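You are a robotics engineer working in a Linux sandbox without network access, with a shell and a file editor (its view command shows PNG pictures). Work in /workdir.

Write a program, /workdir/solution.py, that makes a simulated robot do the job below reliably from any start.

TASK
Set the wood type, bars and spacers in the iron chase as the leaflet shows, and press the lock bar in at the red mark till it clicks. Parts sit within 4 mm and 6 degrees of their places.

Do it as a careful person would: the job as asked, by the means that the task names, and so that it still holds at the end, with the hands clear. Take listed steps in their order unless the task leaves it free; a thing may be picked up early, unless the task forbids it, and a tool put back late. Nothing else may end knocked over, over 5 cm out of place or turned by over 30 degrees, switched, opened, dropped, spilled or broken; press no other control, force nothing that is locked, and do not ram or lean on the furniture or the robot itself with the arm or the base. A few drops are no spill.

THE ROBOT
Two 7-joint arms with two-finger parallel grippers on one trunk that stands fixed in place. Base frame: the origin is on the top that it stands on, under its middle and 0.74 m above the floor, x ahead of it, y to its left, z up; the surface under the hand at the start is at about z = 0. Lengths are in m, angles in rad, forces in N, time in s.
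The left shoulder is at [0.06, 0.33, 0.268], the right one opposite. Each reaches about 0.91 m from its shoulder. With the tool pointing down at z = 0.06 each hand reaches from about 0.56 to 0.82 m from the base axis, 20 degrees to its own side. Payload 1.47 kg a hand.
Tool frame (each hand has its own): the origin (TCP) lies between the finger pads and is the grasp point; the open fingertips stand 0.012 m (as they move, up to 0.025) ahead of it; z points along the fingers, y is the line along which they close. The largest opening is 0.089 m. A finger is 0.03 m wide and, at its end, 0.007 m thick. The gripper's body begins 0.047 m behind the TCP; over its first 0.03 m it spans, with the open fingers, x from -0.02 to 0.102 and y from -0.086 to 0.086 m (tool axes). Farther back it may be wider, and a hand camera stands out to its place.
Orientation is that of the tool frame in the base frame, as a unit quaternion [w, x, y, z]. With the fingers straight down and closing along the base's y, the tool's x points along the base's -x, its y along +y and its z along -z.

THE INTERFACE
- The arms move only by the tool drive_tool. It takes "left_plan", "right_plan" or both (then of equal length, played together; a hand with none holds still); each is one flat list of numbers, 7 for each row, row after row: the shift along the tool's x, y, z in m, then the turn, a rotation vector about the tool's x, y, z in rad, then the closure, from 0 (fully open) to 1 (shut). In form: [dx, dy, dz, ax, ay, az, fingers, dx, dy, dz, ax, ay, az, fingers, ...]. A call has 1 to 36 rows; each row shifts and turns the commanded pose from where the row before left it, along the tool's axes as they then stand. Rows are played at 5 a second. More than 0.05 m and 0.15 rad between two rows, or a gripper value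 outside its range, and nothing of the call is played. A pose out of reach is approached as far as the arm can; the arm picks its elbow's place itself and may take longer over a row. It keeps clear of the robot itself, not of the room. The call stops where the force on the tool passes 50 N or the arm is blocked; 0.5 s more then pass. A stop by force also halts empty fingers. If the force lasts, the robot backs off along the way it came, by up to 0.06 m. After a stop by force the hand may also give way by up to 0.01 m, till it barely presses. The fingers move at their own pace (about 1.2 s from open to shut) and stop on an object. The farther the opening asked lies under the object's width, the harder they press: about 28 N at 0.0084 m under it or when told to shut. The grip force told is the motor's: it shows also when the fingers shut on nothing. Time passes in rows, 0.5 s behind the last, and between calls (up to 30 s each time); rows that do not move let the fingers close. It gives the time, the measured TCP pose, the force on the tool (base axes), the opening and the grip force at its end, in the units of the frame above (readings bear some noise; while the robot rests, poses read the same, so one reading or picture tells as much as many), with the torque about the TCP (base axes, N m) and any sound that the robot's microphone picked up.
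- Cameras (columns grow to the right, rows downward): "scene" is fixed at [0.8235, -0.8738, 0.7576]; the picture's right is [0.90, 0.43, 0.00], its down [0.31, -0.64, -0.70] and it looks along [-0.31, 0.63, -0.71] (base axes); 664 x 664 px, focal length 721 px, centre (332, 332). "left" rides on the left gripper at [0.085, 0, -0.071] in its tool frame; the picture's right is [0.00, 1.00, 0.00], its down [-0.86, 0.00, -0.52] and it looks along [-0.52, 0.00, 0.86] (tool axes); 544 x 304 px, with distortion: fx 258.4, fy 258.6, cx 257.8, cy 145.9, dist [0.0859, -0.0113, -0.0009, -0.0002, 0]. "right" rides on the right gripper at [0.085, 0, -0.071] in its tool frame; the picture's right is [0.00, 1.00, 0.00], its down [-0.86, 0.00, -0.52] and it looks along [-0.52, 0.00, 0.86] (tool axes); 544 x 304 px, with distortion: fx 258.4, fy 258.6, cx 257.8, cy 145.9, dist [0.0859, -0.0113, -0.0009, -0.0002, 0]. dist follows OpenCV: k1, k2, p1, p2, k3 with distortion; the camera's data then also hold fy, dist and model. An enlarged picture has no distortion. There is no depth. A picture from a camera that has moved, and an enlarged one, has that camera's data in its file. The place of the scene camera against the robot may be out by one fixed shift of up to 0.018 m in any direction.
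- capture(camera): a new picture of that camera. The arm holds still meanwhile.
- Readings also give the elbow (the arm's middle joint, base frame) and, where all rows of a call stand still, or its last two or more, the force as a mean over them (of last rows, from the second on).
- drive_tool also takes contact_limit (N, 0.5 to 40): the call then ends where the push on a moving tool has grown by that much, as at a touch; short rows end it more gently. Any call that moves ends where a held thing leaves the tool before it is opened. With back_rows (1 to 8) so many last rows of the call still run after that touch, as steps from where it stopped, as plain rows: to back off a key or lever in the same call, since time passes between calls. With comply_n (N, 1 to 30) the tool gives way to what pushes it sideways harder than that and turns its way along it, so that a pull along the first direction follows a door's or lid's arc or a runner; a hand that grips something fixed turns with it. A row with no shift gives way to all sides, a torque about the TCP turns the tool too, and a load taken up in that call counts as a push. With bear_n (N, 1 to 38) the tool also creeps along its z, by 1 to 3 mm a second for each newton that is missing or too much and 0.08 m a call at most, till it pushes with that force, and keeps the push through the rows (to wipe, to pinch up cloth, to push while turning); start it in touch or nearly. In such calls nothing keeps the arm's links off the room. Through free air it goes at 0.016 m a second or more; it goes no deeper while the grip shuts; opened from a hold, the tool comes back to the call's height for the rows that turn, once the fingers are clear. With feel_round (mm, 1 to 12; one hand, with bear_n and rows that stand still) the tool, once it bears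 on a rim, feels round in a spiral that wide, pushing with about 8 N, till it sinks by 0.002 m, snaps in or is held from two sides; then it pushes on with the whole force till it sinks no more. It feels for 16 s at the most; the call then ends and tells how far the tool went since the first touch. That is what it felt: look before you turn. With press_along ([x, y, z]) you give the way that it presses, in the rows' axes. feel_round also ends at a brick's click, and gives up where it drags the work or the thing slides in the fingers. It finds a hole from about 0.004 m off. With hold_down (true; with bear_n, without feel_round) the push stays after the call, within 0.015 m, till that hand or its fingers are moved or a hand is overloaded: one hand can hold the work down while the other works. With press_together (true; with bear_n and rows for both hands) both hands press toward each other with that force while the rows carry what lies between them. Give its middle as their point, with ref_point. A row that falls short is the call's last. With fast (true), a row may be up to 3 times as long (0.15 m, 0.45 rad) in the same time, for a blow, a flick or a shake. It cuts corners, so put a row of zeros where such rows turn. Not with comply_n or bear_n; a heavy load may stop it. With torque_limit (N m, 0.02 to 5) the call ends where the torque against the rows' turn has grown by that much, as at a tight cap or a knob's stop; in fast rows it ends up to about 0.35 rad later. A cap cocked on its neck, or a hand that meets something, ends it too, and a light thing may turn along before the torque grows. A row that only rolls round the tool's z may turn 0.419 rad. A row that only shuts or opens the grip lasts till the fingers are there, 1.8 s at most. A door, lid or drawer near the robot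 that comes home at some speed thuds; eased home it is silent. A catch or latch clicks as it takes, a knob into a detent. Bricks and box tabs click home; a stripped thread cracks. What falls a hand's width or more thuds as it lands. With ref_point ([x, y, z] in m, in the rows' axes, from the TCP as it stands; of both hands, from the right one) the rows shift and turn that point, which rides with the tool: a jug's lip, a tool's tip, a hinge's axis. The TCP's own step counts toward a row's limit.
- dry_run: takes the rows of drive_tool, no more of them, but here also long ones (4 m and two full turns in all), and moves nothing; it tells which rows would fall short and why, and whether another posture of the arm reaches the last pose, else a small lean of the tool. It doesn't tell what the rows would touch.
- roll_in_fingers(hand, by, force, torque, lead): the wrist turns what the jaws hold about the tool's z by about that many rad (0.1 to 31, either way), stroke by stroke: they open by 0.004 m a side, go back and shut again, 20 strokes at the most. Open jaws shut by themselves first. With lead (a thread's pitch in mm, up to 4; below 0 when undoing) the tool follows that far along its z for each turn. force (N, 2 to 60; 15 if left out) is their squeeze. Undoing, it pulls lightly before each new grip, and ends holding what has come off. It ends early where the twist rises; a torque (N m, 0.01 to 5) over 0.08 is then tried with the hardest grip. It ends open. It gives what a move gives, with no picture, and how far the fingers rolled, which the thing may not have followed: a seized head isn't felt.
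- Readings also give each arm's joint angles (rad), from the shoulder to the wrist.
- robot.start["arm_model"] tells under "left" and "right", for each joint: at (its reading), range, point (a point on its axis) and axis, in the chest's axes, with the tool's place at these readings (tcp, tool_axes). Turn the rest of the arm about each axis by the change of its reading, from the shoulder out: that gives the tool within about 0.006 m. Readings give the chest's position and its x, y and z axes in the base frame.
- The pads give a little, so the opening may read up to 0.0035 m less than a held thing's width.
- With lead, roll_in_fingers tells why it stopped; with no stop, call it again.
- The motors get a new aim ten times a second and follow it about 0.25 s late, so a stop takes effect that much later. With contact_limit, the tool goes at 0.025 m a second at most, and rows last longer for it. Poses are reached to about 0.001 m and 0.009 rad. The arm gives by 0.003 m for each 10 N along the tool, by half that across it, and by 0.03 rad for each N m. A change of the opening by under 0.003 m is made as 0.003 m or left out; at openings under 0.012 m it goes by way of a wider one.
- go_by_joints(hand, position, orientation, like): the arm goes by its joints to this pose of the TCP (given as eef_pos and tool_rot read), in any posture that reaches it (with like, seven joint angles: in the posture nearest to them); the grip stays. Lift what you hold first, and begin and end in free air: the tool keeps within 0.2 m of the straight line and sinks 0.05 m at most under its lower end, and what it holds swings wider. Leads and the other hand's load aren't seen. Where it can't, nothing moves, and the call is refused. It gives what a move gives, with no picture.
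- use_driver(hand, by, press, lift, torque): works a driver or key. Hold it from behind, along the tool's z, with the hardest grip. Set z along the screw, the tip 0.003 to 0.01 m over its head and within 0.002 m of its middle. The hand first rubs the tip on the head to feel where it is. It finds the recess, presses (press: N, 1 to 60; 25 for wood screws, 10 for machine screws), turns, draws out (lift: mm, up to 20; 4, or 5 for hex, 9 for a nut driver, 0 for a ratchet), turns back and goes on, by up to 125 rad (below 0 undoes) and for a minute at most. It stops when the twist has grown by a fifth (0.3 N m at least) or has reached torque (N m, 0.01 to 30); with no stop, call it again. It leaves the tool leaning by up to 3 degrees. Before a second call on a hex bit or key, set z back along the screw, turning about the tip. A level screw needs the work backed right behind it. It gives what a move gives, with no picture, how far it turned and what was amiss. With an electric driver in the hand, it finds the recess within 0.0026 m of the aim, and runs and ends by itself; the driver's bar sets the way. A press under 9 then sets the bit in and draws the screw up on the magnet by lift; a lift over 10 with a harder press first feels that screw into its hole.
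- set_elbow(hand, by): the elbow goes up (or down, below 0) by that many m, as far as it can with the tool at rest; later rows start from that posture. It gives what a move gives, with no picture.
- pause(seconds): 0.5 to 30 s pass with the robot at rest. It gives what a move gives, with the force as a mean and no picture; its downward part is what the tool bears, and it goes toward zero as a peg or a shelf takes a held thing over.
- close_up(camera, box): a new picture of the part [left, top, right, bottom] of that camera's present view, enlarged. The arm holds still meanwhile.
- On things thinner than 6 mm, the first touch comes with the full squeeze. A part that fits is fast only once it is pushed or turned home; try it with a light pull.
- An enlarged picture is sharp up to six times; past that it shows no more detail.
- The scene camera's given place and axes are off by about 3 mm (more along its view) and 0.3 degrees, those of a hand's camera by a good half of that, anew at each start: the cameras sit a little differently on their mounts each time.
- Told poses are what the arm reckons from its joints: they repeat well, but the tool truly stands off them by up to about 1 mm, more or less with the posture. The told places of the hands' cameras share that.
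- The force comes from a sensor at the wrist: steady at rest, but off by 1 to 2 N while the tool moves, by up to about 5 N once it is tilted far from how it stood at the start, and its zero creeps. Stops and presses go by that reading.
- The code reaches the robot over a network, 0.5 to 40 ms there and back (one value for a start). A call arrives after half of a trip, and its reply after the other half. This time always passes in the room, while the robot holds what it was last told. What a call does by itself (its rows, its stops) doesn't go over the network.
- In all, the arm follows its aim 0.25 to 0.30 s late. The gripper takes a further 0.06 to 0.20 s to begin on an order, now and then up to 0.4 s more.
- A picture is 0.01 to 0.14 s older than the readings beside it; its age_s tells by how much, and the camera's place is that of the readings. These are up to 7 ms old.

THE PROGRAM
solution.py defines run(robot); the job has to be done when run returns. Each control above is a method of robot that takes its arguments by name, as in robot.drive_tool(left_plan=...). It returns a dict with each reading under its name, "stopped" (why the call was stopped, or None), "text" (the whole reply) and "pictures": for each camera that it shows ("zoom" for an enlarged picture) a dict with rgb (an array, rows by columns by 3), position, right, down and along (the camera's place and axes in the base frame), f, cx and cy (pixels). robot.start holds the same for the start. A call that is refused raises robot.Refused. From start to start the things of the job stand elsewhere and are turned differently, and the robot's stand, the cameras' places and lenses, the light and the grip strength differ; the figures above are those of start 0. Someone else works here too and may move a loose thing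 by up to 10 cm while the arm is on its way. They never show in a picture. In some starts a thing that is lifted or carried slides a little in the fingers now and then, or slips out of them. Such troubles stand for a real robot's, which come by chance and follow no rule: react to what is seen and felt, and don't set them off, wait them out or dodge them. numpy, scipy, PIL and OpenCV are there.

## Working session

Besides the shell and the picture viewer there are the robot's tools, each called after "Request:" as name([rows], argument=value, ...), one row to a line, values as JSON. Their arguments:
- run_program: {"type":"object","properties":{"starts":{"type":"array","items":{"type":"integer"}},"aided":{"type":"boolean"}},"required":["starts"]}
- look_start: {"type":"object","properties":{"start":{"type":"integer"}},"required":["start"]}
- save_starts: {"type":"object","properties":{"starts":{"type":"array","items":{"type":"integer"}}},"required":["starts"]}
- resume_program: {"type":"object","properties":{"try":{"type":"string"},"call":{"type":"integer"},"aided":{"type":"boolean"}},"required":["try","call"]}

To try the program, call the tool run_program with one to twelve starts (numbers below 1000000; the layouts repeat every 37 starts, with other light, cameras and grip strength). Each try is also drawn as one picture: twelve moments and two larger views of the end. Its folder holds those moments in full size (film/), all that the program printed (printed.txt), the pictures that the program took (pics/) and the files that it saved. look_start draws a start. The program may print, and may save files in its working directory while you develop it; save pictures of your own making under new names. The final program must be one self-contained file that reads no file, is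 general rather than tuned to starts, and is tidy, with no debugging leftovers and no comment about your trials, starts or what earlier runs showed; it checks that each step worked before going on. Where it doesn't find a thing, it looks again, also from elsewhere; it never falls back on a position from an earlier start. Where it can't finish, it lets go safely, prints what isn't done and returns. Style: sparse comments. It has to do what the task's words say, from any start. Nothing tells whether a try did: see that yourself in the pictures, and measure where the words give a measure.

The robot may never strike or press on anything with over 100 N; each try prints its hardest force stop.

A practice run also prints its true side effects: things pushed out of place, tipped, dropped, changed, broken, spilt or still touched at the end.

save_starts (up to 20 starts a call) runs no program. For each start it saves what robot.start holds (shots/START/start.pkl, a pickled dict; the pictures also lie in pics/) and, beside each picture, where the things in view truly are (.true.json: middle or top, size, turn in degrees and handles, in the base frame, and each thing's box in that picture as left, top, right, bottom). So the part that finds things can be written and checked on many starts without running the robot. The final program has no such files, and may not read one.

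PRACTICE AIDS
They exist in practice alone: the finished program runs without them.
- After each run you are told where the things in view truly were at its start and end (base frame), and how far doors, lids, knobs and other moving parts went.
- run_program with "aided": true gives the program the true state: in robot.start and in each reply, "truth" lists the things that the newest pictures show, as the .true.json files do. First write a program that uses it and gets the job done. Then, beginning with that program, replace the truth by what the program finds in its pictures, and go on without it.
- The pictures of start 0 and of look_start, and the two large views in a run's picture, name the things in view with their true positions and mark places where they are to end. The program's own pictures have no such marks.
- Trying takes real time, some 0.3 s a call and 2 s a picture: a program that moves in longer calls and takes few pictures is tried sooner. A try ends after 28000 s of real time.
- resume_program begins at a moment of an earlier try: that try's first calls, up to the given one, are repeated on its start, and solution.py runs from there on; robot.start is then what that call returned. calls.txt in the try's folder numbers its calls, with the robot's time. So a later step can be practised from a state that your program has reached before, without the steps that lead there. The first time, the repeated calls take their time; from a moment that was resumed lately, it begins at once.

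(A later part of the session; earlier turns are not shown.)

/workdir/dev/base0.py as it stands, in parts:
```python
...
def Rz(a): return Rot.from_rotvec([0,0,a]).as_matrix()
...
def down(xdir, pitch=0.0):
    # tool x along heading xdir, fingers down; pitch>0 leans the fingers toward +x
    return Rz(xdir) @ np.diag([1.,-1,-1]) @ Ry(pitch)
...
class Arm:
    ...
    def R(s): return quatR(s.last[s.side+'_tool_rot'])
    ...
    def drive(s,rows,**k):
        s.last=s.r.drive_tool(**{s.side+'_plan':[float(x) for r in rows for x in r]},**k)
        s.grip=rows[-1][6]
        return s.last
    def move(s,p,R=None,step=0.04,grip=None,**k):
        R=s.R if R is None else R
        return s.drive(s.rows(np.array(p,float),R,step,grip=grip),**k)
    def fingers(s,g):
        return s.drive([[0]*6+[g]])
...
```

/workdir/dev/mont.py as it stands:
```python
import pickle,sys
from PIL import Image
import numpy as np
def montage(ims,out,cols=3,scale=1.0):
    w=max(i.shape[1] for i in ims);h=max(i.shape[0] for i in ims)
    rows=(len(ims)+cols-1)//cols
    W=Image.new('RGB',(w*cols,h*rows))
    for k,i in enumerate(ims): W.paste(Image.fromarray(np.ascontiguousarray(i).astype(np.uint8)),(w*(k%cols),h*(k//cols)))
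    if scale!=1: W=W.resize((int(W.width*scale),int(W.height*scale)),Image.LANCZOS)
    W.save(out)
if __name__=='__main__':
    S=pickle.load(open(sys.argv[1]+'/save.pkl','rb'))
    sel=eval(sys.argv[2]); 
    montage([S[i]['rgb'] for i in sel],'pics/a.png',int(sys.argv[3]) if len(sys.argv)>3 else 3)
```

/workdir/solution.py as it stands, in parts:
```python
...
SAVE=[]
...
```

View /workdir/pics/a.png

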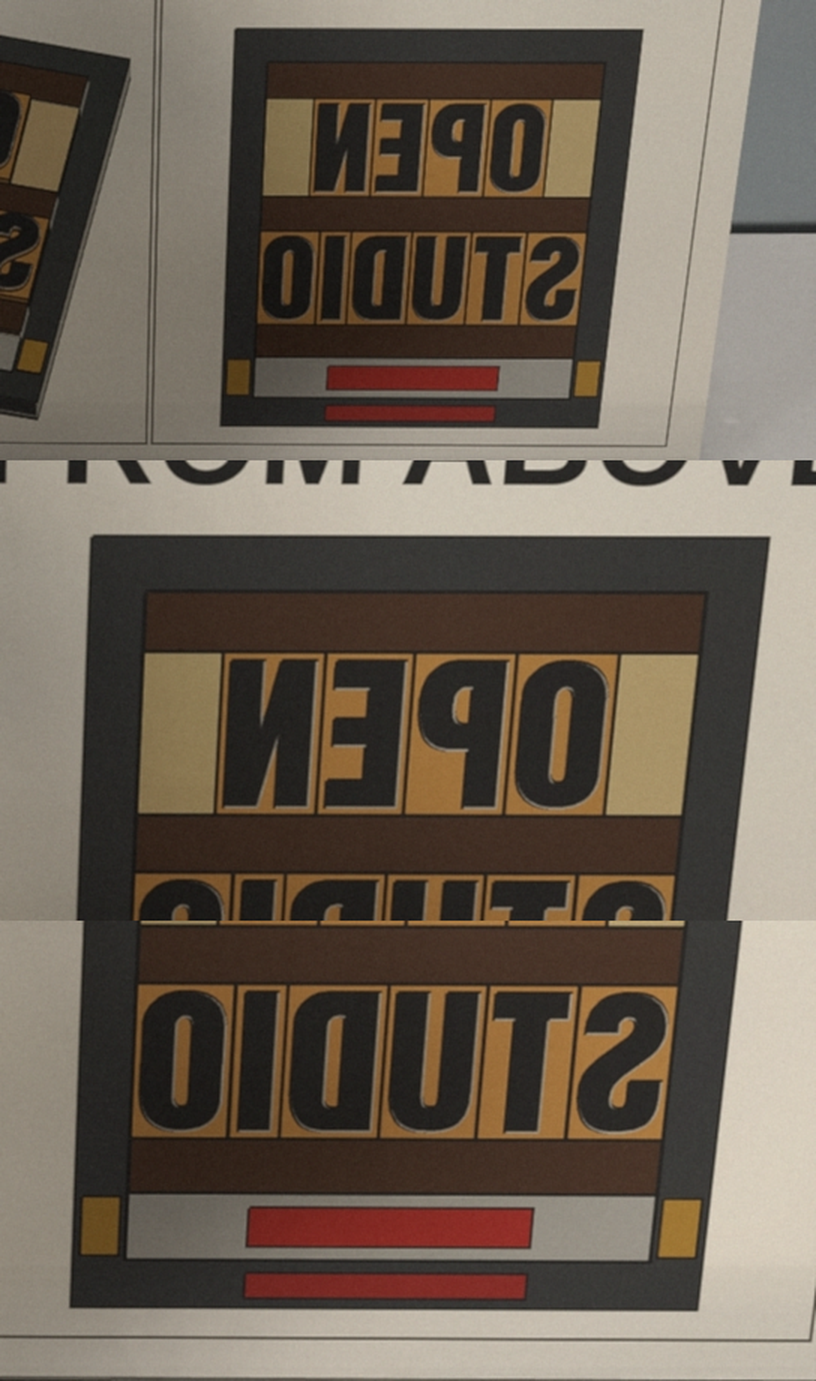

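```bash
cd /workdir; cat > dev/leaf.py <<'EOF'
import sys; sys.path.insert(0,'dev')
from base0 import *
from scipy.ndimage import gaussian_filter1d, map_coordinates
S=pickle.load(open('runs/006_start0/save.pkl','rb'))
d0=S[0]
c=np.array([[235,29],[643,30],[599,428],[220,426]])/1.5
c=np.array([544,307])-c
# refine the corners by line fits
g=cv2.GaussianBlur(d0['rgb'].astype(np.float32).mean(2),(0,0),0.6)
lines=[]
for i in range(4):
    a,b=c[i],c[(i+1)%4]; t=np.linspace(.1,.9,40); P=a+t[:,None]*(b-a); n=np.array([-(b-a)[1],(b-a)[0]])/np.linalg.norm(b-a)
    s=np.arange(-4,4,.1); Q=P[:,None]+s[:,None]*n; pr=map_coordinates(g,[Q[...,1]-.5,Q[...,0]-.5],order=3)
    off=s[np.abs(np.gradient(pr,axis=1)).argmax(1)]; k=np.polyfit(t,off,1)
    lines.append(np.cross([*(a+k[1]*n),1],[*(b+(k[0]+k[1])*n),1]))
c=np.array([np.cross(lines[i-1],lines[i]) for i in range(4)]); c=c[:,:2]/c[:,2:]
H=cv2.getPerspectiveTransform(np.float32([[-89,95],[89,95],[89,-95],[-89,-95]]),np.float32(c))
def samp(d,X,Y):
    q=cv2.perspectiveTransform(np.stack([X,Y],-1).reshape(-1,1,2).astype(np.float32),H).reshape(-1,2)
    q=(q-[d0['cx'],d0['cy']])/d0['f']*d['f']+[d['cx'],d['cy']]
    return map_coordinates(d['rgb'].astype(float).mean(2),[q[:,1]-.5,q[:,0]-.5],order=1,cval=np.nan).reshape(X.shape)
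def mins(p,s):
    p=gaussian_filter1d(p,1); g=np.gradient(p)
    return [(round(float(s[i]),1),round(float(g[i]),1)) for i in range(1,len(p)-1) if abs(g[i])>abs(g[i-1]) and abs(g[i])>=abs(g[i+1]) and abs(g[i])>0.6]
s=np.arange(-98,98,.1)
for d in S[1:]:
    for u0,u1 in((-70,-58),(58,70),(-20,20)):
        X,Y=np.meshgrid(np.linspace(u0,u1,30),s); print('v',u0,mins(samp(d,X,Y).mean(1),s))
    for v0,v1 in((66,78),(19.6,20.2),(25,58),(-42.6,-42.2),(-57,-46),(-75,-65),(-90,-86)):
        Y,X=np.meshgrid(np.linspace(v0,v1,10),s); print('u',v0,mins(samp(d,X,Y).mean(1),s))
EOF
python3 dev/leaf.py
cat > dev/e5.py <<'EOF'
def tip(w): return 0.012+np.sqrt(0.055**2-(w/2-0.0089)**2)-0.04204
def run(robot):
    L=Arm(robot,'left'); A=Arm(robot,'right')
    A.last=L.move([0.33,0.36,0.42])
    C=np.array([0.518,-0.315,0.0]); RC=Rz(-np.pi/4); R0=down(np.radians(-45))
    A.move(C+[0,0,0.25],R0); A.move(C+[0,0,0.08],R0)
    cmd=C+[0,0,0.08]
    def step(d,n=1,hold=0,**k):
        nonlocal cmd
        d=np.array(d)/1000; cmd=cmd+RC@d
        A.drive([[*(R0.T@RC@d/n),0,0,0,A.grip]]*n+[[0]*6+[A.grip]]*hold,**k)
        print(d*1000,n,hold,'err',np.round(RC.T@(A.p-cmd)*1000,1),np.round(Rot.from_matrix(R0.T@A.R).as_rotvec()*1000,0))
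    for rep in range(3):
        step([0,0,-10],2); step([0,0,-10],5);step([0,0,-10],10,3); step([0,0,30])
    for d in (1,1,1,-1,-1,-1,2,-2,3,-3,0.5,0.5,0.5,0.5,-.5,-.5,-.5,-.5): step([d,0,0])
    for d in (5,5,5,-5,-5,-5): step([d,0,0],5,2)
    r=robot.pause(seconds=2); A.last=r; print('pause',np.round(RC.T@(A.p-cmd)*1000,1))
    A.fingers(1)
    for h in (0.003,0.004,0.005,0.006,0.0115,0.012):
        P=C+RC@[0,0.064,0]; A.move(P+[0,0,0.014+h+tip(0)],R0)
        r=A.drive([[*(A.R.T@RC@[0,0.0006,0]),0,0,0,1]]*30,contact_limit=2.5)
        print('wall depth',round((0.027+tip(0)-A.p[2])*1000,1),RC.T@(A.p-C)*1000,r['stopped'][:20] if r['stopped'] else None)
        A.move(A.p-RC@[0,0.003,0])
    A.move(A.p+[0,0,0.05])
    # height of the finger's step
    for v in (0.071,0.067,0.064):
        A.move(C+RC@[0,v,0.06],R0)
        A.drive([[0,0,0.001,0,0,0,1]]*30,contact_limit=2.5); print('step',RC.T@(A.p-C)*1000,round((0.027+tip(0)-A.p[2])*1000,1))
    A.move(A.p+[0,0,0.05])
EOF
cat dev/base0.py dev/e5.py > solution.py
```

```text
v -70 [(-95.4, -11.7), (-94.4, 0.9), (-80.8, -1.6), (-79.8, 7.8), (-60.5, -7.8), (-59.2, 1.4), (-44.1, -1.4), (-43.1, 6.6), (-40.8, -4.1), (-33.7, 1.5), (-7.8, -1.7), (-3.5, 0.7), (-0.4, 4.1), (1.2, -7.4), (2.2, 1.7), (17.4, -2.0), (18.6, 9.8)]
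v 58 [(-95.3, -14.3), (-94.3, 1.6), (-80.9, -2.5), (-79.9, 11.0), (-60.4, -11.8), (-59.4, 2.3), (-44.2, -2.4), (-43.2, 8.6), (-42.1, 0.9), (-41.6, 1.1), (-40.7, -6.2), (-33.6, 2.0), (-25.6, 5.4), (-24.3, -0.9), (-23.4, -0.8), (-21.7, -0.8), (-20.8, -0.8), (-19.0, -0.8), (-13.8, 0.8), (-13.4, 0.8), (-7.7, -2.6), (-3.3, 0.7), (-2.4, 0.8), (-0.4, 5.5), (1.3, -9.6), (2.3, 2.5), (17.5, -2.6), (18.5, 12.7)]
v -20 [(-95.3, -13.4), (-94.2, 1.1), (-92.5, -1.2), (-91.6, 2.8), (-84.5, -3.3), (-83.6, 1.5), (-80.8, -2.3), (-79.9, 10.2), (-76.6, -9.4), (-75.6, 2.7), (-64.8, -2.6), (-63.8, 8.9), (-60.3, -10.2), (-59.3, 2.0), (-44.1, -2.1), (-43.2, 7.6), (-41.9, 0.7), (-40.9, -4.5), (-39.2, -0.7), (-33.8, 0.8), (-7.2, -0.8), (-0.2, 6.7), (1.3, -8.0), (2.4, 2.1), (17.6, -2.2), (18.6, 9.1)]
u 66 []
u 19.6 []
u 25 []
u -42.6 [(-94.0, 0.6), (-91.5, -0.8), (-89.5, -11.0), (-88.6, 1.0), (-75.2, -1.7), (-74.0, 6.9), (-73.1, -0.9), (-57.8, -0.6), (-57.0, 0.6), (-47.9, -6.9), (-46.9, 7.2), (-33.6, -6.7), (-32.7, 6.9), (-13.6, -0.7), (-9.5, -0.6), (-6.1, -8.4), (-5.2, 7.8), (-2.4, 0.7), (7.6, 0.8), (17.6, -0.6), (20.9, -8.8), (21.8, 8.5), (37.1, -1.1), (37.9, 0.6), (43.8, -0.6), (44.9, 1.2), (45.8, -9.8), (47.0, 8.9), (54.2, 0.6), (65.8, 0.6), (72.8, -9.5), (74.0, 2.5), (79.9, 0.7), (87.3, -1.6), (88.5, 16.7), (89.5, -0.6)]
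u -57 [(-89.6, -11.0), (-88.7, 1.0), (-75.1, -1.5), (-73.9, 1.5), (72.8, -2.0), (74.0, 2.2), (87.5, -1.5), (88.4, 16.7)]
u -75 [(-89.6, -11.0), (-88.6, 1.1), (-87.8, -1.4), (-86.9, 5.2), (-76.7, -5.2), (-75.9, 1.2), (-75.1, -1.7), (-74.0, 8.1), (-41.7, 0.6), (-40.8, -8.6), (-39.9, 2.5), (38.7, -3.5), (39.5, 11.0), (72.9, -11.5), (73.9, 2.7), (74.7, -1.9), (75.5, 7.6), (85.7, -8.3), (86.6, 2.2), (87.5, -1.5), (88.4, 16.4)]
u -90 [(-89.6, -10.9), (-88.7, 1.3), (-40.9, -1.6), (-40.0, 3.0), (38.8, -3.3), (39.7, 1.7), (87.5, -1.3), (88.4, 15.5)]
v -70 [(-7.6, -1.5), (-0.6, 4.1), (1.1, -6.9), (2.0, 1.5), (17.3, -1.9), (18.5, 9.0), (61.8, 0.6), (62.7, -10.4), (63.9, 1.9), (79.0, -1.6), (80.1, 2.3), (93.7, -1.9), (94.6, 15.8)]
v 58 [(-7.8, -2.4), (-3.1, 0.7), (-2.2, 0.7), (-0.5, 4.5), (1.2, -8.9), (2.1, 2.3), (17.4, -2.4), (18.3, 11.8), (61.9, 1.0), (62.8, -12.9), (64.0, 2.6), (79.1, -2.0), (80.2, 2.5), (93.7, -2.1), (94.6, 17.8), (95.8, -0.8)]
v -20 [(-1.3, -0.7), (-0.3, 5.9), (1.2, -7.3), (2.2, 2.0), (17.5, -2.1), (18.4, 8.6), (19.6, 0.9), (20.6, -5.4), (28.4, 1.2), (37.0, -1.6), (37.7, -1.9), (38.0, -1.9), (45.6, 1.2), (53.8, -2.1), (61.3, 6.5), (62.9, -9.5), (63.8, 2.6), (79.1, -2.2), (80.1, 2.2), (93.8, -1.8), (94.7, 17.3)]
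u 66 [(-90.2, -12.4), (-89.3, 1.4), (-75.8, -1.7), (-74.6, 1.5), (72.1, -1.9), (73.3, 2.1), (86.8, -1.5), (87.7, 16.2)]
u 19.6 [(-90.2, -11.5), (-89.3, 1.5), (-87.3, 0.6), (-82.0, -0.7), (-75.6, -2.0), (-74.7, 10.1), (-73.6, -0.8), (-55.3, 0.9), (-54.4, -9.7), (-53.3, 6.7), (-52.1, -3.4), (-51.2, 4.5), (-47.1, 0.7), (-43.5, -0.7), (-42.2, -1.3), (-38.3, -3.5), (-37.4, 5.2), (-36.6, -0.8), (-28.5, -1.2), (-26.9, -8.2), (-26.0, 8.8), (-24.8, -4.2), (-24.0, 4.7), (-15.5, 0.6), (-11.1, -0.7), (-10.3, 0.9), (-4.7, -1.2), (-3.4, -8.8), (-2.5, 9.1), (8.0, -0.7), (12.4, -3.7), (13.3, 5.2), (22.2, -1.6), (23.8, -9.8), (24.6, 8.9), (30.2, 0.6), (32.0, 0.8), (32.8, -1.0), (34.7, 1.2), (35.5, -1.0), (36.3, 2.5), (40.7, -1.3), (50.9, -9.6), (51.7, 12.5), (52.6, -1.1), (59.4, 0.8), (68.7, -0.7), (69.5, 0.7), (71.1, 0.6), (72.2, -11.9), (73.2, 2.7), (76.4, -0.6), (84.1, 0.8), (86.1, 0.6), (86.8, -2.0), (87.7, 16.4)]
u 25 [(-90.2, -11.7), (-89.3, 1.1), (-75.7, -1.8), (-74.6, 9.8), (-54.3, -10.5), (-53.3, 7.9), (-52.0, -7.8), (-43.1, 4.1), (-42.0, -0.7), (-38.2, -3.1), (-29.2, 10.1), (-28.3, -2.0), (-27.0, -8.4), (-26.1, 8.7), (-24.0, -3.0), (-14.8, -4.2), (-5.4, 10.5), (-4.4, -2.1), (-3.4, -8.8), (-2.5, 9.4), (-0.7, -2.5), (0.4, -0.6), (2.0, -1.1), (8.3, 2.1), (12.6, -4.9), (21.6, 11.5), (22.5, -2.2), (23.7, -9.6), (24.7, 9.0), (26.2, -6.7), (28.7, -0.9), (29.0, -0.9), (35.3, 6.8), (36.3, -1.4), (39.7, -6.3), (47.6, 1.6), (48.7, 7.1), (50.9, -9.1), (51.8, 12.7), (52.7, -0.8), (72.2, -11.7), (73.2, 2.7), (86.7, -2.0), (87.6, 16.1)]
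u -42.6 []
u -57 []
u -75 []
u -90 []
```

Request:
run_program(starts=[0])

```text
start 0: the program ran to its end; ended at 115 s after 67 calls; force stops 0; side effects: none; picture: runs/007_start0/film.png
truly, at the start (base frame, m): furniture bar middle [0.331, -0.178, 0.018], turned -45.0 degrees; blank spacer middle [0.696, -0.371, 0.018], turned -145.0 degrees; poster letter o middle [0.811, -0.46, 0.021], turned -123.0 degrees; poster letter p middle [0.442, -0.162, 0.021], turned 179.0 degrees; poster letter e middle [0.375, -0.059, 0.021], turned -102.0 degrees; poster letter n middle [0.769, -0.525, 0.021], turned -48.0 degrees; blank spacer middle [0.703, -0.454, 0.018], turned -39.0 degrees; furniture bar middle [0.656, -0.503, 0.018], turned -45.0 degrees; poster letter s middle [0.506, -0.129, 0.021], turned 88.0 degrees; poster letter t middle [0.645, -0.423, 0.021], turned 84.0 degrees; poster letter u middle [0.435, -0.077, 0.021], turned -41.0 degrees; poster letter d middle [0.757, -0.4, 0.021], turned -42.0 degrees; poster letter i middle [0.298, -0.034, 0.021], turned 137.0 degrees; poster letter o middle [0.368, -0.139, 0.021], turned -168.0 degrees; furniture bar middle [0.315, -0.244, 0.018], turned 131.0 degrees; lock bar middle [0.608, -0.553, 0.02], turned -62.0 degrees
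truly, at the end (base frame, m): furniture bar middle [0.331, -0.178, 0.018], turned -45.0 degrees; blank spacer middle [0.696, -0.371, 0.018], turned -145.0 degrees; poster letter o middle [0.811, -0.46, 0.021], turned -123.0 degrees; poster letter p middle [0.442, -0.162, 0.021], turned 179.0 degrees; poster letter e middle [0.375, -0.059, 0.021], turned -101.0 degrees; poster letter n middle [0.769, -0.525, 0.021], turned -48.0 degrees; blank spacer middle [0.703, -0.454, 0.018], turned -39.0 degrees; furniture bar middle [0.656, -0.503, 0.018], turned -45.0 degrees; poster letter s middle [0.506, -0.129, 0.021], turned 88.0 degrees; poster letter t middle [0.645, -0.423, 0.021], turned 85.0 degrees; poster letter u middle [0.435, -0.077, 0.021], turned -41.0 degrees; poster letter d middle [0.757, -0.4, 0.021], turned -42.0 degrees; poster letter i middle [0.298, -0.034, 0.021], turned 137.0 degrees; poster letter o middle [0.368, -0.139, 0.021], turned -168.0 degrees; furniture bar middle [0.315, -0.244, 0.018], turned 131.0 degrees; lock bar middle [0.608, -0.553, 0.02], turned -62.0 degrees
[  0.   0. -10.] 2 0 err [ 0.2 -0.4  0.5] [ 1. -3.  0.]
[  0.   0. -10.] 5 0 err [-0.4 -0.6  0.1] [ 1. -3.  0.]
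[  0.   0. -10.] 10 3 err [ 0.5 -0.6  0.6] [ 1. -3.  0.]
[ 0.  0. 30.] 1 0 err [0.4 0.1 0.6] [4. 0. 0.]
[  0.   0. -10.] 2 0 err [-0.6 -0.4  0.1] [ 1. -3.  0.]
[  0.   0. -10.] 5 0 err [ 0.2 -0.2  0.1] [ 1. -3.  0.]
[  0.   0. -10.] 10 3 err [ 0.5 -0.4  0.6] [ 1. -3.  0.]
[ 0.  0. 30.] 1 0 err [-0.  -0.6  0.2] [4. 0. 0.]
[  0.   0. -10.] 2 0 err [0.5 0.2 0.2] [ 1. -3.  0.]
[  0.   0. -10.] 5 0 err [-0.  -0.6  0.2] [ 1. -3.  0.]
[  0.   0. -10.] 10 3 err [ 0.6 -0.2  0.7] [ 1. -3.  0.]
[ 0.  0. 30.] 1 0 err [ 0.4 -0.4  0.3] [4. 0. 0.]
[1. 0. 0.] 1 0 err [ 0.3 -0.6  0.2] [ 2. -1.  0.]
[1. 0. 0.] 1 0 err [0.6 0.1 0.2] [ 1. -3.  0.]
[1. 0. 0.] 1 0 err [ 0.9 -0.4  0.3] [ 1. -3.  0.]
[-1.  0.  0.] 1 0 err [0.7 0.1 0.3] [ 1. -3.  0.]
[-1.  0.  0.] 1 0 err [ 0.3 -0.9  0.1] [ 2. -1.  0.]
[-1.  0.  0.] 1 0 err [ 0.4 -0.1  0.1] [ 1. -3.  0.]
[2. 0. 0.] 1 0 err [ 0.4 -0.1  0. ] [ 1. -3.  0.]
[-2.  0.  0.] 1 0 err [ 0.6 -0.4  0.2] [ 2. -1.  0.]
[3. 0. 0.] 1 0 err [ 0.2 -0.1  0.2] [ 1. -3.  0.]
[-3.  0.  0.] 1 0 err [-0.1 -0.   0. ] [ 1. -3.  0.]
[0.5 0.  0. ] 1 0 err [ 0.3 -0.5  0.1] [ 1. -3.  0.]
[0.5 0.  0. ] 1 0 err [-0.4 -0.4  0.1] [ 1. -3.  0.]
[0.5 0.  0. ] 1 0 err [ 0.3 -0.8  0.1] [ 1. -3.  0.]
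[0.5 0.  0. ] 1 0 err [-0.   0.1  0. ] [ 1. -3.  0.]
[-0.5  0.   0. ] 1 0 err [0.4 0.2 0. ] [ 1. -3.  0.]
[-0.5  0.   0. ] 1 0 err [-0.  -0.3 -0.1] [ 2. -1.  0.]
[-0.5  0.   0. ] 1 0 err [ 1.  -0.2 -0.1] [ 1. -3.  0.]
[-0.5  0.   0. ] 1 0 err [0.1 0.1 0.3] [ 1. -3.  0.]
[5. 0. 0.] 5 2 err [-0.1 -0.4  0. ] [ 1. -3.  0.]
[5. 0. 0.] 5 2 err [-0.   0.2 -0.2] [ 1. -3.  0.]
[5. 0. 0.] 5 2 err [ 0.2 -0.6  0.3] [ 1. -3.  0.]
[-5.  0.  0.] 5 2 err [ 0.2 -0.3  0.8] [ 1. -3.  0.]
[-5.  0.  0.] 5 2 err [0.5 0.1 0.4] [ 1. -3.  0.]
[-5.  0.  0.] 5 2 err [ 0.1 -0.5  0.6] [ 1. -3.  0.]
pause [ 0.1 -0.4  0.6]
wall depth 8.7 [-0.     69.0136 42.5   ] stopped in row 12 (r
wall depth 9.0 [-0.3536 68.5186 42.2   ] stopped in row 11 (r
wall depth 7.2 [-0.1414 74.6705 44.    ] stopped in row 22 (r
wall depth 7.1 [-0.     74.6705 44.1   ] stopped in row 21 (r
wall depth 1.6 [-0.2828 76.2261 49.6   ] stopped in row 22 (r
wall depth 0.8 [-0.0707 77.1453 50.4   ] stopped in row 25 (r
step [-0.2828 71.2764 42.8   ] 8.4
step [ 0.3536 66.6802 37.9   ] 13.3
step [ 0.2121 64.8417 37.7   ] 13.5
```

```bash
cd /workdir; R=$(ls -d runs/* | tail -1); echo $R
```

```text
runs/007_start0
```

```bash
mkdir -p /workdir/src; cd /workdir; cat > src/10_geometry.py <<'EOF'
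"""Sets the OPEN STUDIO forme in the chase and presses the lock bar in."""
from functools import cached_property, lru_cache
from itertools import product

import cv2
import numpy as np
from scipy import ndimage
from scipy.spatial.transform import Rotation

MM = 0.001
DEG = np.pi / 180
UP = np.array([0.0, 0.0, 1.0])


class Trouble(Exception):
    """A step did not work."""


# ---------------------------------------------------------------- geometry

def turn(vector):
    return cv2.Rodrigues(np.asarray(vector, float))[0]


def turn_of(matrix):
    return Rotation.from_matrix(matrix[:3, :3]).as_rotvec()


def pose(position=(0, 0, 0), rotation=(0, 0, 0)):
    T = np.eye(4)
    T[:3, :3] = rotation if np.ndim(rotation) == 2 else turn(rotation)
    T[:3, 3] = position
    return T


def inverse(T):
    return pose(-T[:3, :3].T @ T[:3, 3], T[:3, :3].T)


def apply(T, points):
    return np.asarray(points, float) @ T[:3, :3].T + T[:3, 3]


def shifted(T, by):
    return pose(T[:3, 3] + by, T[:3, :3])


def unit(v):
    return v / np.maximum(np.linalg.norm(v, axis=-1, keepdims=True), 1e-12)


def wrap(angle):
    return (angle + np.pi) % (2 * np.pi) - np.pi


def heading_of(T):
    return np.arctan2(T[1, 0], T[0, 0])


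def tilt_of(T):
    return np.arccos(np.clip(T[2, 2], -1, 1))


def apart(A, B):
    return np.linalg.norm(A[:3, 3] - B[:3, 3]), np.linalg.norm(turn_of(inverse(A) @ B))


def pointing_down(heading, lean=0.0):
    """Tool axes with x along the heading and the fingers leaning that way."""
    return turn([0, 0, heading]) @ np.diag([1.0, -1.0, -1.0]) @ turn([0, lean, 0])


def box(low, high):
    """A box is (pose of its middle, half sizes); the corners are given in mm."""
    low, high = np.array(low) * MM, np.array(high) * MM
    return pose((low + high) / 2), np.abs(high - low) / 2


def moved(T, boxes):
    return [(T @ B, half) for B, half in boxes]


def clearance(first, second):
    """Least gap between two sets of boxes along their separating axes; below 0 they overlap."""
    if not first or not second:
        return np.inf
    B, b = np.array([T for T, _ in second]), np.array([h for _, h in second])
    theirs = B[:, :3, :3].transpose(0, 2, 1)
    least = np.inf
    for A, a in first:
        ours = np.broadcast_to(A[:3, :3].T, theirs.shape)
        mixed = np.cross(ours[:, :, None], theirs[:, None]).reshape(-1, 9, 3)
        mixed = np.where(np.linalg.norm(mixed, axis=2, keepdims=True) > 0.05, unit(mixed), ours[:, :1])
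        axes = np.concatenate([ours, theirs, mixed], 1)
        gap = (np.abs(np.einsum("nij,nj->ni", axes, B[:, :3, 3] - A[:3, 3])) - np.abs(axes @ A[:3, :3]) @ a
               - np.einsum("nij,nj->ni", np.abs(axes @ B[:, :3, :3]), b))
        least = min(least, gap.max(1).min())
    return least


def hidden(points, eye, boxes, grow=0.0):
    """Which of the points the boxes hide from the eye."""
    result = np.zeros(len(points), bool)
    for T, half in boxes:
        start = (points - T[:3, 3]) @ T[:3, :3]
        way = (eye - points) @ T[:3, :3] + 1e-12
        a, b = (-half - grow - start) / way, (half + grow - start) / way
        enter, leave = np.minimum(a, b).max(1), np.maximum(a, b).min(1)
        result |= (enter < leave) & (leave > 0) & (enter < 1)
    return result

EOF
cat > src/20_arm.py <<'EOF'

# ---------------------------------------------------------------- the arm

OPEN = 0.089
FINGER_HALF_WIDTH = 15.5 * MM
FINGER_THIN, FINGER_THICK, FINGER_STEP = 7 * MM, 14 * MM, 8.4 * MM
CAMERA_MOUNT = pose([0.085, 0, -0.071], np.array([[0, -0.8567, -0.5158], [1, 0, 0], [0, -0.5158, 0.8567]]))


def tip_ahead(opening):
    """How far the fingertips stand ahead of the TCP; they swing on 55 mm links."""
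    return np.sqrt(0.055 ** 2 - (opening / 2 - 0.0089) ** 2) - 0.03


def finger_boxes(opening):
    y, z, x = opening / 2 / MM, tip_ahead(opening) / MM, FINGER_HALF_WIDTH / MM
    steps = ((FINGER_THIN / MM, 0, 10), (FINGER_THICK / MM, FINGER_STEP / MM, 50), (24, 42, 62), (42, 58, 100))
    return [box([-x, side * y, z - back], [x, side * (y + thick), z - front])
            for side in (-1, 1) for thick, front, back in steps]


def hand_boxes(opening):
    return finger_boxes(opening) + [box([-40, -60, -260], [45, 60, -55]), box([0, -20, -110], [104, 20, -47])]


class Arm:
    """Moves one hand and keeps track of the pose that it was last told."""

    def __init__(self, robot, side):
        self.robot, self.side, self.reply = robot, side, robot.start
        model = robot.start["arm_model"][side]
        chest = pose(robot.start["chest position"], np.array(robot.start["chest axes"]).T)
        self.zero, self.limits = np.array(model["at"]), np.array(model["range"])
        self.points, self.axes = apply(chest, model["point"]), np.array(model["axis"]) @ chest[:3, :3].T
        self.tool = chest @ pose(model["tcp"], np.array(model["tool_axes"]).T)
        self.shoulder = self.points[0]
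        self.aim, self.asked = self.measured, self.opening

    def read(self, name):
        return np.array(self.reply[f"{self.side}_{name}"], float)

    @property
    def measured(self):
        return pose(self.read("eef_pos"), Rotation.from_quat(np.roll(self.read("tool_rot"), -1)).as_matrix())

    @property
    def opening(self):
        return float(self.read("grip_width"))

    def azimuth(self, point):
        return np.arctan2(point[1] - self.shoulder[1], point[0] - self.shoulder[0])

    def forward(self, q):
        T, points, axes = np.eye(4), [], []
        for point, axis, angle in zip(self.points, self.axes, q - self.zero):
            points.append(apply(T, point))
            axes.append(T[:3, :3] @ axis)
            R = turn(axis * angle)
            T = T @ pose(point - R @ point, R)
        return T @ self.tool, np.array(points), np.array(axes)

    def posture(self, T):
        """Joint angles for a tool pose with the elbow up, or None if they are not comfortable."""
        back = T[:3, 3] - 0.247 * T[:3, 2] - self.shoulder
        wrist = back - 0.076 * unit(back - (back @ T[:3, 2]) * T[:3, 2])
        if not 0.2 < np.linalg.norm(wrist) < 0.646:
            return None
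        azimuth = np.arctan2(back[1], back[0])
        q = np.array([azimuth, 0.4, 0, 1.7, 0, 1.0, wrap(azimuth - self.twist_and_lean(T)[0])])
        free = [0, 1, 3, 4, 5, 6]
        for _ in range(30):
            now, points, axes = self.forward(q)
            error = np.r_[T[:3, 3] - now[:3, 3], 0.3 * cv2.Rodrigues(T[:3, :3] @ now[:3, :3].T)[0].ravel()]
            if np.linalg.norm(error) < 0.0005:
                inside = np.all((q > self.limits[:, 0] + 0.2) & (q < self.limits[:, 1] - 0.2))
                return q if inside and 0.55 < q[3] < 2.85 and q[5] > 0.2 and abs(q[4]) < 1.7 else None
            J = np.hstack([np.cross(axes, now[:3, 3] - points), 0.3 * axes])[free].T
            step = J.T @ np.linalg.solve(J @ J.T + 1e-5 * np.eye(6), error)
            q[free] += step * min(1, 0.5 / np.abs(step).max())
        return None

    @staticmethod
    def twist_and_lean(T):
        """Splits an orientation into a heading and the lean (a rotation vector) that follows it."""
        axis = np.cross(-UP, T[:3, 2])
        lean = unit(axis) * np.arccos(np.clip(-T[2, 2], -1, 1))
        return heading_of(turn(-lean) @ T[:3, :3]), lean

    def way(self, start, goal, step, wind):
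        """Poses along a straight line; with wind the wrist turns the way that its range allows."""
        (h0, lean0), (h1, lean1) = self.twist_and_lean(start), self.twist_and_lean(goal)
        spin = wrap(h1 - h0)
        if wind:
            a0, a1 = self.azimuth(start[:3, 3]), self.azimuth(goal[:3, 3])
            q = self.read("joint angles")
            wound = q[6] + wrap(a0 - h0 - q[6])
            spin = (a1 - a0) - (wrap(a1 - h1) - wound)
        way = goal[:3, 3] - start[:3, 3]
        count = int(np.ceil(max(np.linalg.norm(way) / step, (abs(spin) + np.linalg.norm(lean1 - lean0)) / 0.13, 1)))
        return [pose(start[:3, 3] + t * way, turn(lean0 + t * (lean1 - lean0)) @ pointing_down(h0 + t * spin))
                for t in np.arange(1, count + 1) / count]

    def play(self, poses, **options):
        """Drives through the poses; tells whether a call was stopped."""
        closure = float(np.clip(1 - self.asked / OPEN, 0, 1))
        for first in range(0, len(poses), 36):
            chunk, plan = poses[first:first + 36], []
            for before, after in zip([self.aim] + chunk, chunk):
                row = inverse(before) @ after
                plan += [*row[:3, 3], *turn_of(row), closure]
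            self.reply = self.robot.drive_tool(**{f"{self.side}_plan": [float(x) for x in plan]}, **options)
            stopped = bool(self.reply["stopped"])
            self.settle(chunk[-1], stopped)
            if stopped:
                return True
        return False

    def settle(self, told, stopped):
        # The arm scatters round its aim, so single readings correct the aim only in part.
        now = self.measured
        distance, angle = apart(told, now)
        shift = 1.0 if stopped or distance > 1.5 * MM else 0.3
        twist = 1.0 if angle > 0.011 else 0.3
        self.aim = pose(told[:3, 3] + shift * (now[:3, 3] - told[:3, 3]),
                        told[:3, :3] @ turn(twist * turn_of(inverse(told) @ now)))

    def line(self, *goals, step=0.04, wind=False, **options):
        poses = [self.aim]
        for goal in goals:
            poses += self.way(poses[-1], goal, step, wind)
        return self.play(poses[1:], **options)

    def at(self, goal, distance=2 * MM, angle=1 * DEG):
        off = apart(self.measured, goal)
        return off[0] < distance and off[1] < angle

    def fingers(self, opening):
        self.asked = float(np.clip(opening, 0, OPEN))
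        self.play([self.aim])

    def by_joints(self, goal, q):
        try:
            self.reply = self.robot.go_by_joints(
                hand=self.side, position=goal[:3, 3].tolist(), like=q.tolist(),
                orientation=np.roll(Rotation.from_matrix(goal[:3, :3]).as_quat(), 1).tolist())
        except self.robot.Refused:
            return
        self.settle(goal, bool(self.reply["stopped"]))

EOF
cat > dev/e6.py <<'EOF'
import pickle
def run(robot):
    L=Arm(robot,'left'); A=Arm(robot,'right'); SAVE=[]
    print(np.round(A.forward(A.read('joint angles'))[0]-A.measured,4))
    L.line(shifted(L.aim,[0,0,0.42-L.aim[2,3]]),pose([0.33,0.36,0.42],L.aim[:3,:3]))
    truth={}
    def note(r):
        for t in r.get('truth',[]): truth[(t['name'],tuple(np.round(t['centre'],2)))]=t
    note(robot.start)
    def keep(tag,r,cam):
        d=dict(r['pictures'][cam]); d['tag']=tag; d['tool']=A.measured; d['opening']=A.opening; d['q']=A.read('joint angles'); d['truth']=r.get('truth'); SAVE.append(d); note(r)
    def station(eye,heading,lean):
        R=pointing_down(heading*DEG,lean*DEG); T=pose(np.array(eye)-R@CAMERA_MOUNT[:3,3],R)
        q=A.posture(T)
        if q is None: print('no posture',eye,heading,lean); return False
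        A.line(T,wind=True); print(np.round(eye,2),heading,lean,np.round(apart(A.measured,T),4),np.round(q,2),A.read('joint angles'),A.reply['stopped'])
        return True
    def zoom(tag,P,half):
        C=A.measured@CAMERA_MOUNT; c=apply(inverse(C),P); u=np.array([257.8,145.9])+258.4*c[:2]/c[2]; h=258.4*half/c[2]
        b=[max(0,u[0]-h*1.77),max(0,u[1]-h),min(544,u[0]+h*1.77),min(304,u[1]+h)]
        keep(tag,robot.close_up(camera='right',box=[int(x) for x in b]),'zoom')
    station([0.55,-0.33,0.52],0,20); keep('over',robot.capture(camera='right'),'right')
    t=[t for t in robot.start['truth'] if t['name']=='furniture bar' and t['centre'][0]>0.55][0]
    ch=[t for t in truth.values() if 'chase' in t['name']]
    # rough chase place from the red mark
    d=SAVE[0]; X,Y=np.meshgrid(np.arange(0.38,0.70,0.002),np.arange(-0.50,-0.2,0.002)); P=np.stack([X,Y,0*X+0.02],-1)-d['position']
    u=(d['cx']+d['f']*(P@d['right'])/(P@d['along'])).astype(np.float32); v=(d['cy']+d['f']*(P@d['down'])/(P@d['along'])).astype(np.float32)
    g=cv2.remap(d['rgb'],u,v,cv2.INTER_LINEAR).astype(np.float32)[...,0]
    k=np.zeros((161,161),np.float32); yy,xx=np.mgrid[-80:81,-80:81]*2.0; a=np.maximum(np.abs(xx-yy)/2**.5-89,np.abs(xx+yy)/2**.5-95); k[(a<0)&(a>-14)]=-1; k[(a>0)&(a<14)]=1; k[k>0]/=k[k>0].sum(); k[k<0]/=-k[k<0].sum()
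    s=cv2.filter2D(g,-1,k); i=np.unravel_index(s.argmax(),s.shape); C=pose([X[i],Y[i],0],[0,0,-np.pi/4]); print('chase',C[:3,3],ch)
    for h,lean,dist in ((-45,0,0.24),(135,0,0.24),(45,0,0.30),(-120,0,0.32),(0,31,0.36),(-45,0,0.16)):
        R=pointing_down(h*DEG,lean*DEG); ax=R@CAMERA_MOUNT[:3,:3]@unit(np.array([0,-0.1,1]))
        if station(C[:3,3]+[0,0,0.027]-ax*dist,h,lean):
            keep('cal',robot.capture(camera='right'),'right')
            if dist>0.2: zoom('calz',C[:3,3]+[0,0,0.027],0.10)
    for uv,h,lean in (((0.30,0.02),20,35),((0.15,-0.1),-45,35),((0.28,-0.14),10,35),((-0.25,0.08),45,20),((-0.12,-0.05),-45,10),((-0.36,0.03),100,10)):
        if station(apply(C,[*uv,0.33]),h,lean):
            keep('sur',robot.capture(camera='right'),'right')
            for b in ([20,0,280,146],[264,0,524,146],[20,110,280,256],[264,110,524,256]): keep('surz',robot.close_up(camera='right',box=b),'zoom')
    pickle.dump(dict(pics=SAVE,truth=list(truth.values()),chase=C),open('save.pkl','wb'))
EOF
cat src/10_geometry.py src/20_arm.py dev/e6.py > solution.py
```

```text
(no output)
```

Request:
run_program(starts=[0], aided=true)

```text
start 0: the program ran to its end; ended at 58 s after 56 calls; force stops 0; side effects: none; picture: runs/008_start0/film.png
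truly, at the start (base frame, m): furniture bar middle [0.331, -0.178, 0.018], turned -45.0 degrees; blank spacer middle [0.696, -0.371, 0.018], turned -145.0 degrees; poster letter o middle [0.811, -0.46, 0.021], turned -123.0 degrees; poster letter p middle [0.442, -0.162, 0.021], turned 179.0 degrees; poster letter e middle [0.375, -0.059, 0.021], turned -102.0 degrees; poster letter n middle [0.769, -0.525, 0.021], turned -48.0 degrees; blank spacer middle [0.703, -0.454, 0.018], turned -39.0 degrees; furniture bar middle [0.656, -0.503, 0.018], turned -45.0 degrees; poster letter s middle [0.506, -0.129, 0.021], turned 88.0 degrees; poster letter t middle [0.645, -0.423, 0.021], turned 84.0 degrees; poster letter u middle [0.435, -0.077, 0.021], turned -41.0 degrees; poster letter d middle [0.757, -0.4, 0.021], turned -42.0 degrees; poster letter i middle [0.298, -0.034, 0.021], turned 137.0 degrees; poster letter o middle [0.368, -0.139, 0.021], turned -168.0 degrees; furniture bar middle [0.315, -0.244, 0.018], turned 131.0 degrees; lock bar middle [0.608, -0.553, 0.02], turned -62.0 degrees
truly, at the end (base frame, m): furniture bar middle [0.331, -0.178, 0.018], turned -45.0 degrees; blank spacer middle [0.696, -0.371, 0.018], turned -145.0 degrees; poster letter o middle [0.811, -0.46, 0.021], turned -123.0 degrees; poster letter p middle [0.442, -0.162, 0.021], turned 179.0 degrees; poster letter e middle [0.375, -0.059, 0.021], turned -102.0 degrees; poster letter n middle [0.769, -0.525, 0.021], turned -48.0 degrees; blank spacer middle [0.703, -0.454, 0.018], turned -39.0 degrees; furniture bar middle [0.656, -0.503, 0.018], turned -45.0 degrees; poster letter s middle [0.506, -0.129, 0.021], turned 88.0 degrees; poster letter t middle [0.645, -0.423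, 0.021], turned 84.0 degrees; poster letter u middle [0.435, -0.077, 0.021], turned -41.0 degrees; poster letter d middle [0.757, -0.4, 0.021], turned -42.0 degrees; poster letter i middle [0.298, -0.034, 0.021], turned 137.0 degrees; poster letter o middle [0.368, -0.139, 0.021], turned -168.0 degrees; furniture bar middle [0.315, -0.244, 0.018], turned 131.0 degrees; lock bar middle [0.608, -0.553, 0.02], turned -62.0 degrees
[[-0.      0.0001  0.001   0.    ]
 [ 0.0001  0.     -0.0013 -0.0001]
 [-0.001  -0.0013 -0.      0.0001]
 [ 0.      0.      0.      0.    ]]
[ 0.55 -0.33  0.52] 0 20 [0.0007 0.0029] [ 0.   -0.4   0.    1.99  0.    1.2   0.  ] [-0.337 -0.415  0.257  1.984  0.138  1.213 -0.11 ] None
chase [ 0.522 -0.31   0.   ] []
[ 0.59 -0.38  0.24] -45 0 [0.0004 0.0024] [0.02 0.08 0.   2.12 0.   0.95 0.8 ] [-0.391  0.087  0.417  2.112 -0.042  0.953  0.833] None
[ 0.45 -0.24  0.24] 135 0 [0.0004 0.0056] [ 0.07  0.    0.    2.21  0.    0.93 -2.28] [-3.840e-01  2.000e-03  4.540e-01  2.206e+00  3.000e-03  9.320e-01
 -2.292e+00] None
[ 0.61 -0.22  0.3 ] 45 0 [0.0005 0.0005] [ 0.1   0.09  0.    1.94  0.    1.11 -0.68] [-0.3    0.094  0.417  1.943 -0.042  1.114 -0.651] None
[ 0.45 -0.43  0.32] -120 0 [0.0007 0.002 ] [-0.06 -0.12  0.    2.12  0.    1.14  2.04] [-0.379 -0.127  0.307  2.122  0.042  1.14   2.002] None
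[ 0.49 -0.31  0.39] 0 31 [0.0005 0.0026] [ 0.06 -0.68  0.    2.69 -0.06  0.59  0.1 ] [ 0.023 -0.681  0.038  2.688 -0.012  0.597  0.065] None
[ 0.57 -0.36  0.17] -45 0 [0.0002 0.005 ] [0.07 0.13 0.   2.29 0.   0.73 0.86] [-0.106  0.131  0.178  2.285 -0.035  0.73   0.885] None
[ 0.75 -0.51  0.33] 20 35 [0.0018 0.0053] [-0.36  0.46  0.    1.63  0.64  0.67 -1.14] [-0.62   0.473  0.319  1.639  0.426  0.621 -1.018] None
[ 0.56 -0.49  0.33] -45 35 [0.0016 0.0043] [-0.22 -0.16  0.    2.42 -0.76  0.47  1.18] [-0.323 -0.164  0.098  2.426 -0.737  0.447  1.169] None
[ 0.62 -0.61  0.33] 10 35 [0.0015 0.0065] [-0.58  0.2   0.    1.98  0.74  0.62 -1.29] [-0.361  0.201 -0.232  1.976  0.805  0.653 -1.333] None
[ 0.4  -0.08  0.33] 45 20 [0.0012 0.0055] [ 0.59 -0.59  0.    2.67  0.1   0.72 -0.26] [ 0.08  -0.661  0.471  2.649  0.525  0.819 -0.588] None
[ 0.4  -0.26  0.33] -45 10 [0.0005 0.0071] [ 0.5  -0.6   0.    2.55 -0.18  1.15  1.36] [-0.45  -0.871  0.759  2.525  0.44   1.239  0.794] None
[ 0.29 -0.03  0.33] 100 10 [0.0006 0.0032] [ 0.65 -0.57  0.    2.53  0.17  1.1  -1.16] [ 0.286 -0.595  0.311  2.52   0.368  1.155 -1.339] None
```

```bash
cd /workdir; R=$(ls -d runs/* | tail -1); python3 - <<EOF
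import sys; sys.path.insert(0,'dev')
from mont import *
S=pickle.load(open('$R/save.pkl','rb'))['pics']
montage([d['rgb'] for d in S if d['tag'] in('over','cal','sur')]+[d['rgb'] for d in S if d['tag']=='surz'][:3],'pics/a.png',4,0.7)
EOF
```

```text
(no output)
```

View /workdir/pics/a.png

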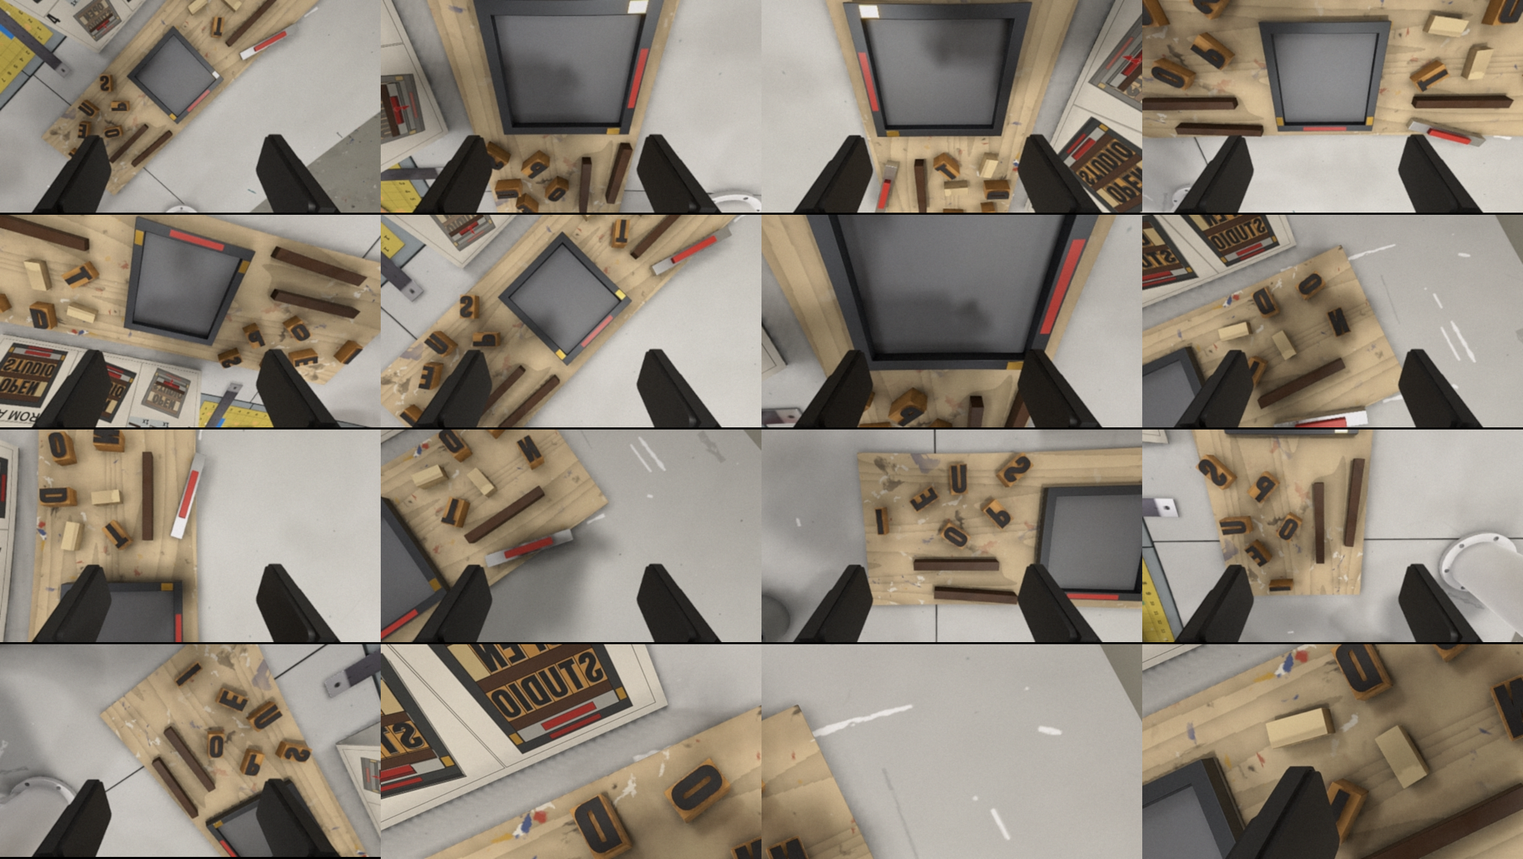

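```bash
cd /workdir; sed -i 's/^    print(np.round(A.forward.*$//; s/; print(np.round(eye,2),heading,lean.*$//; s/; print(.chase.,C\[:3,3\],ch)//' dev/e6.py; cat src/10_geometry.py src/20_arm.py dev/e6.py > solution.py; grep -n print dev/e6.py
```

```text
15:        if q is None: print('no posture',eye,heading,lean); return False
```

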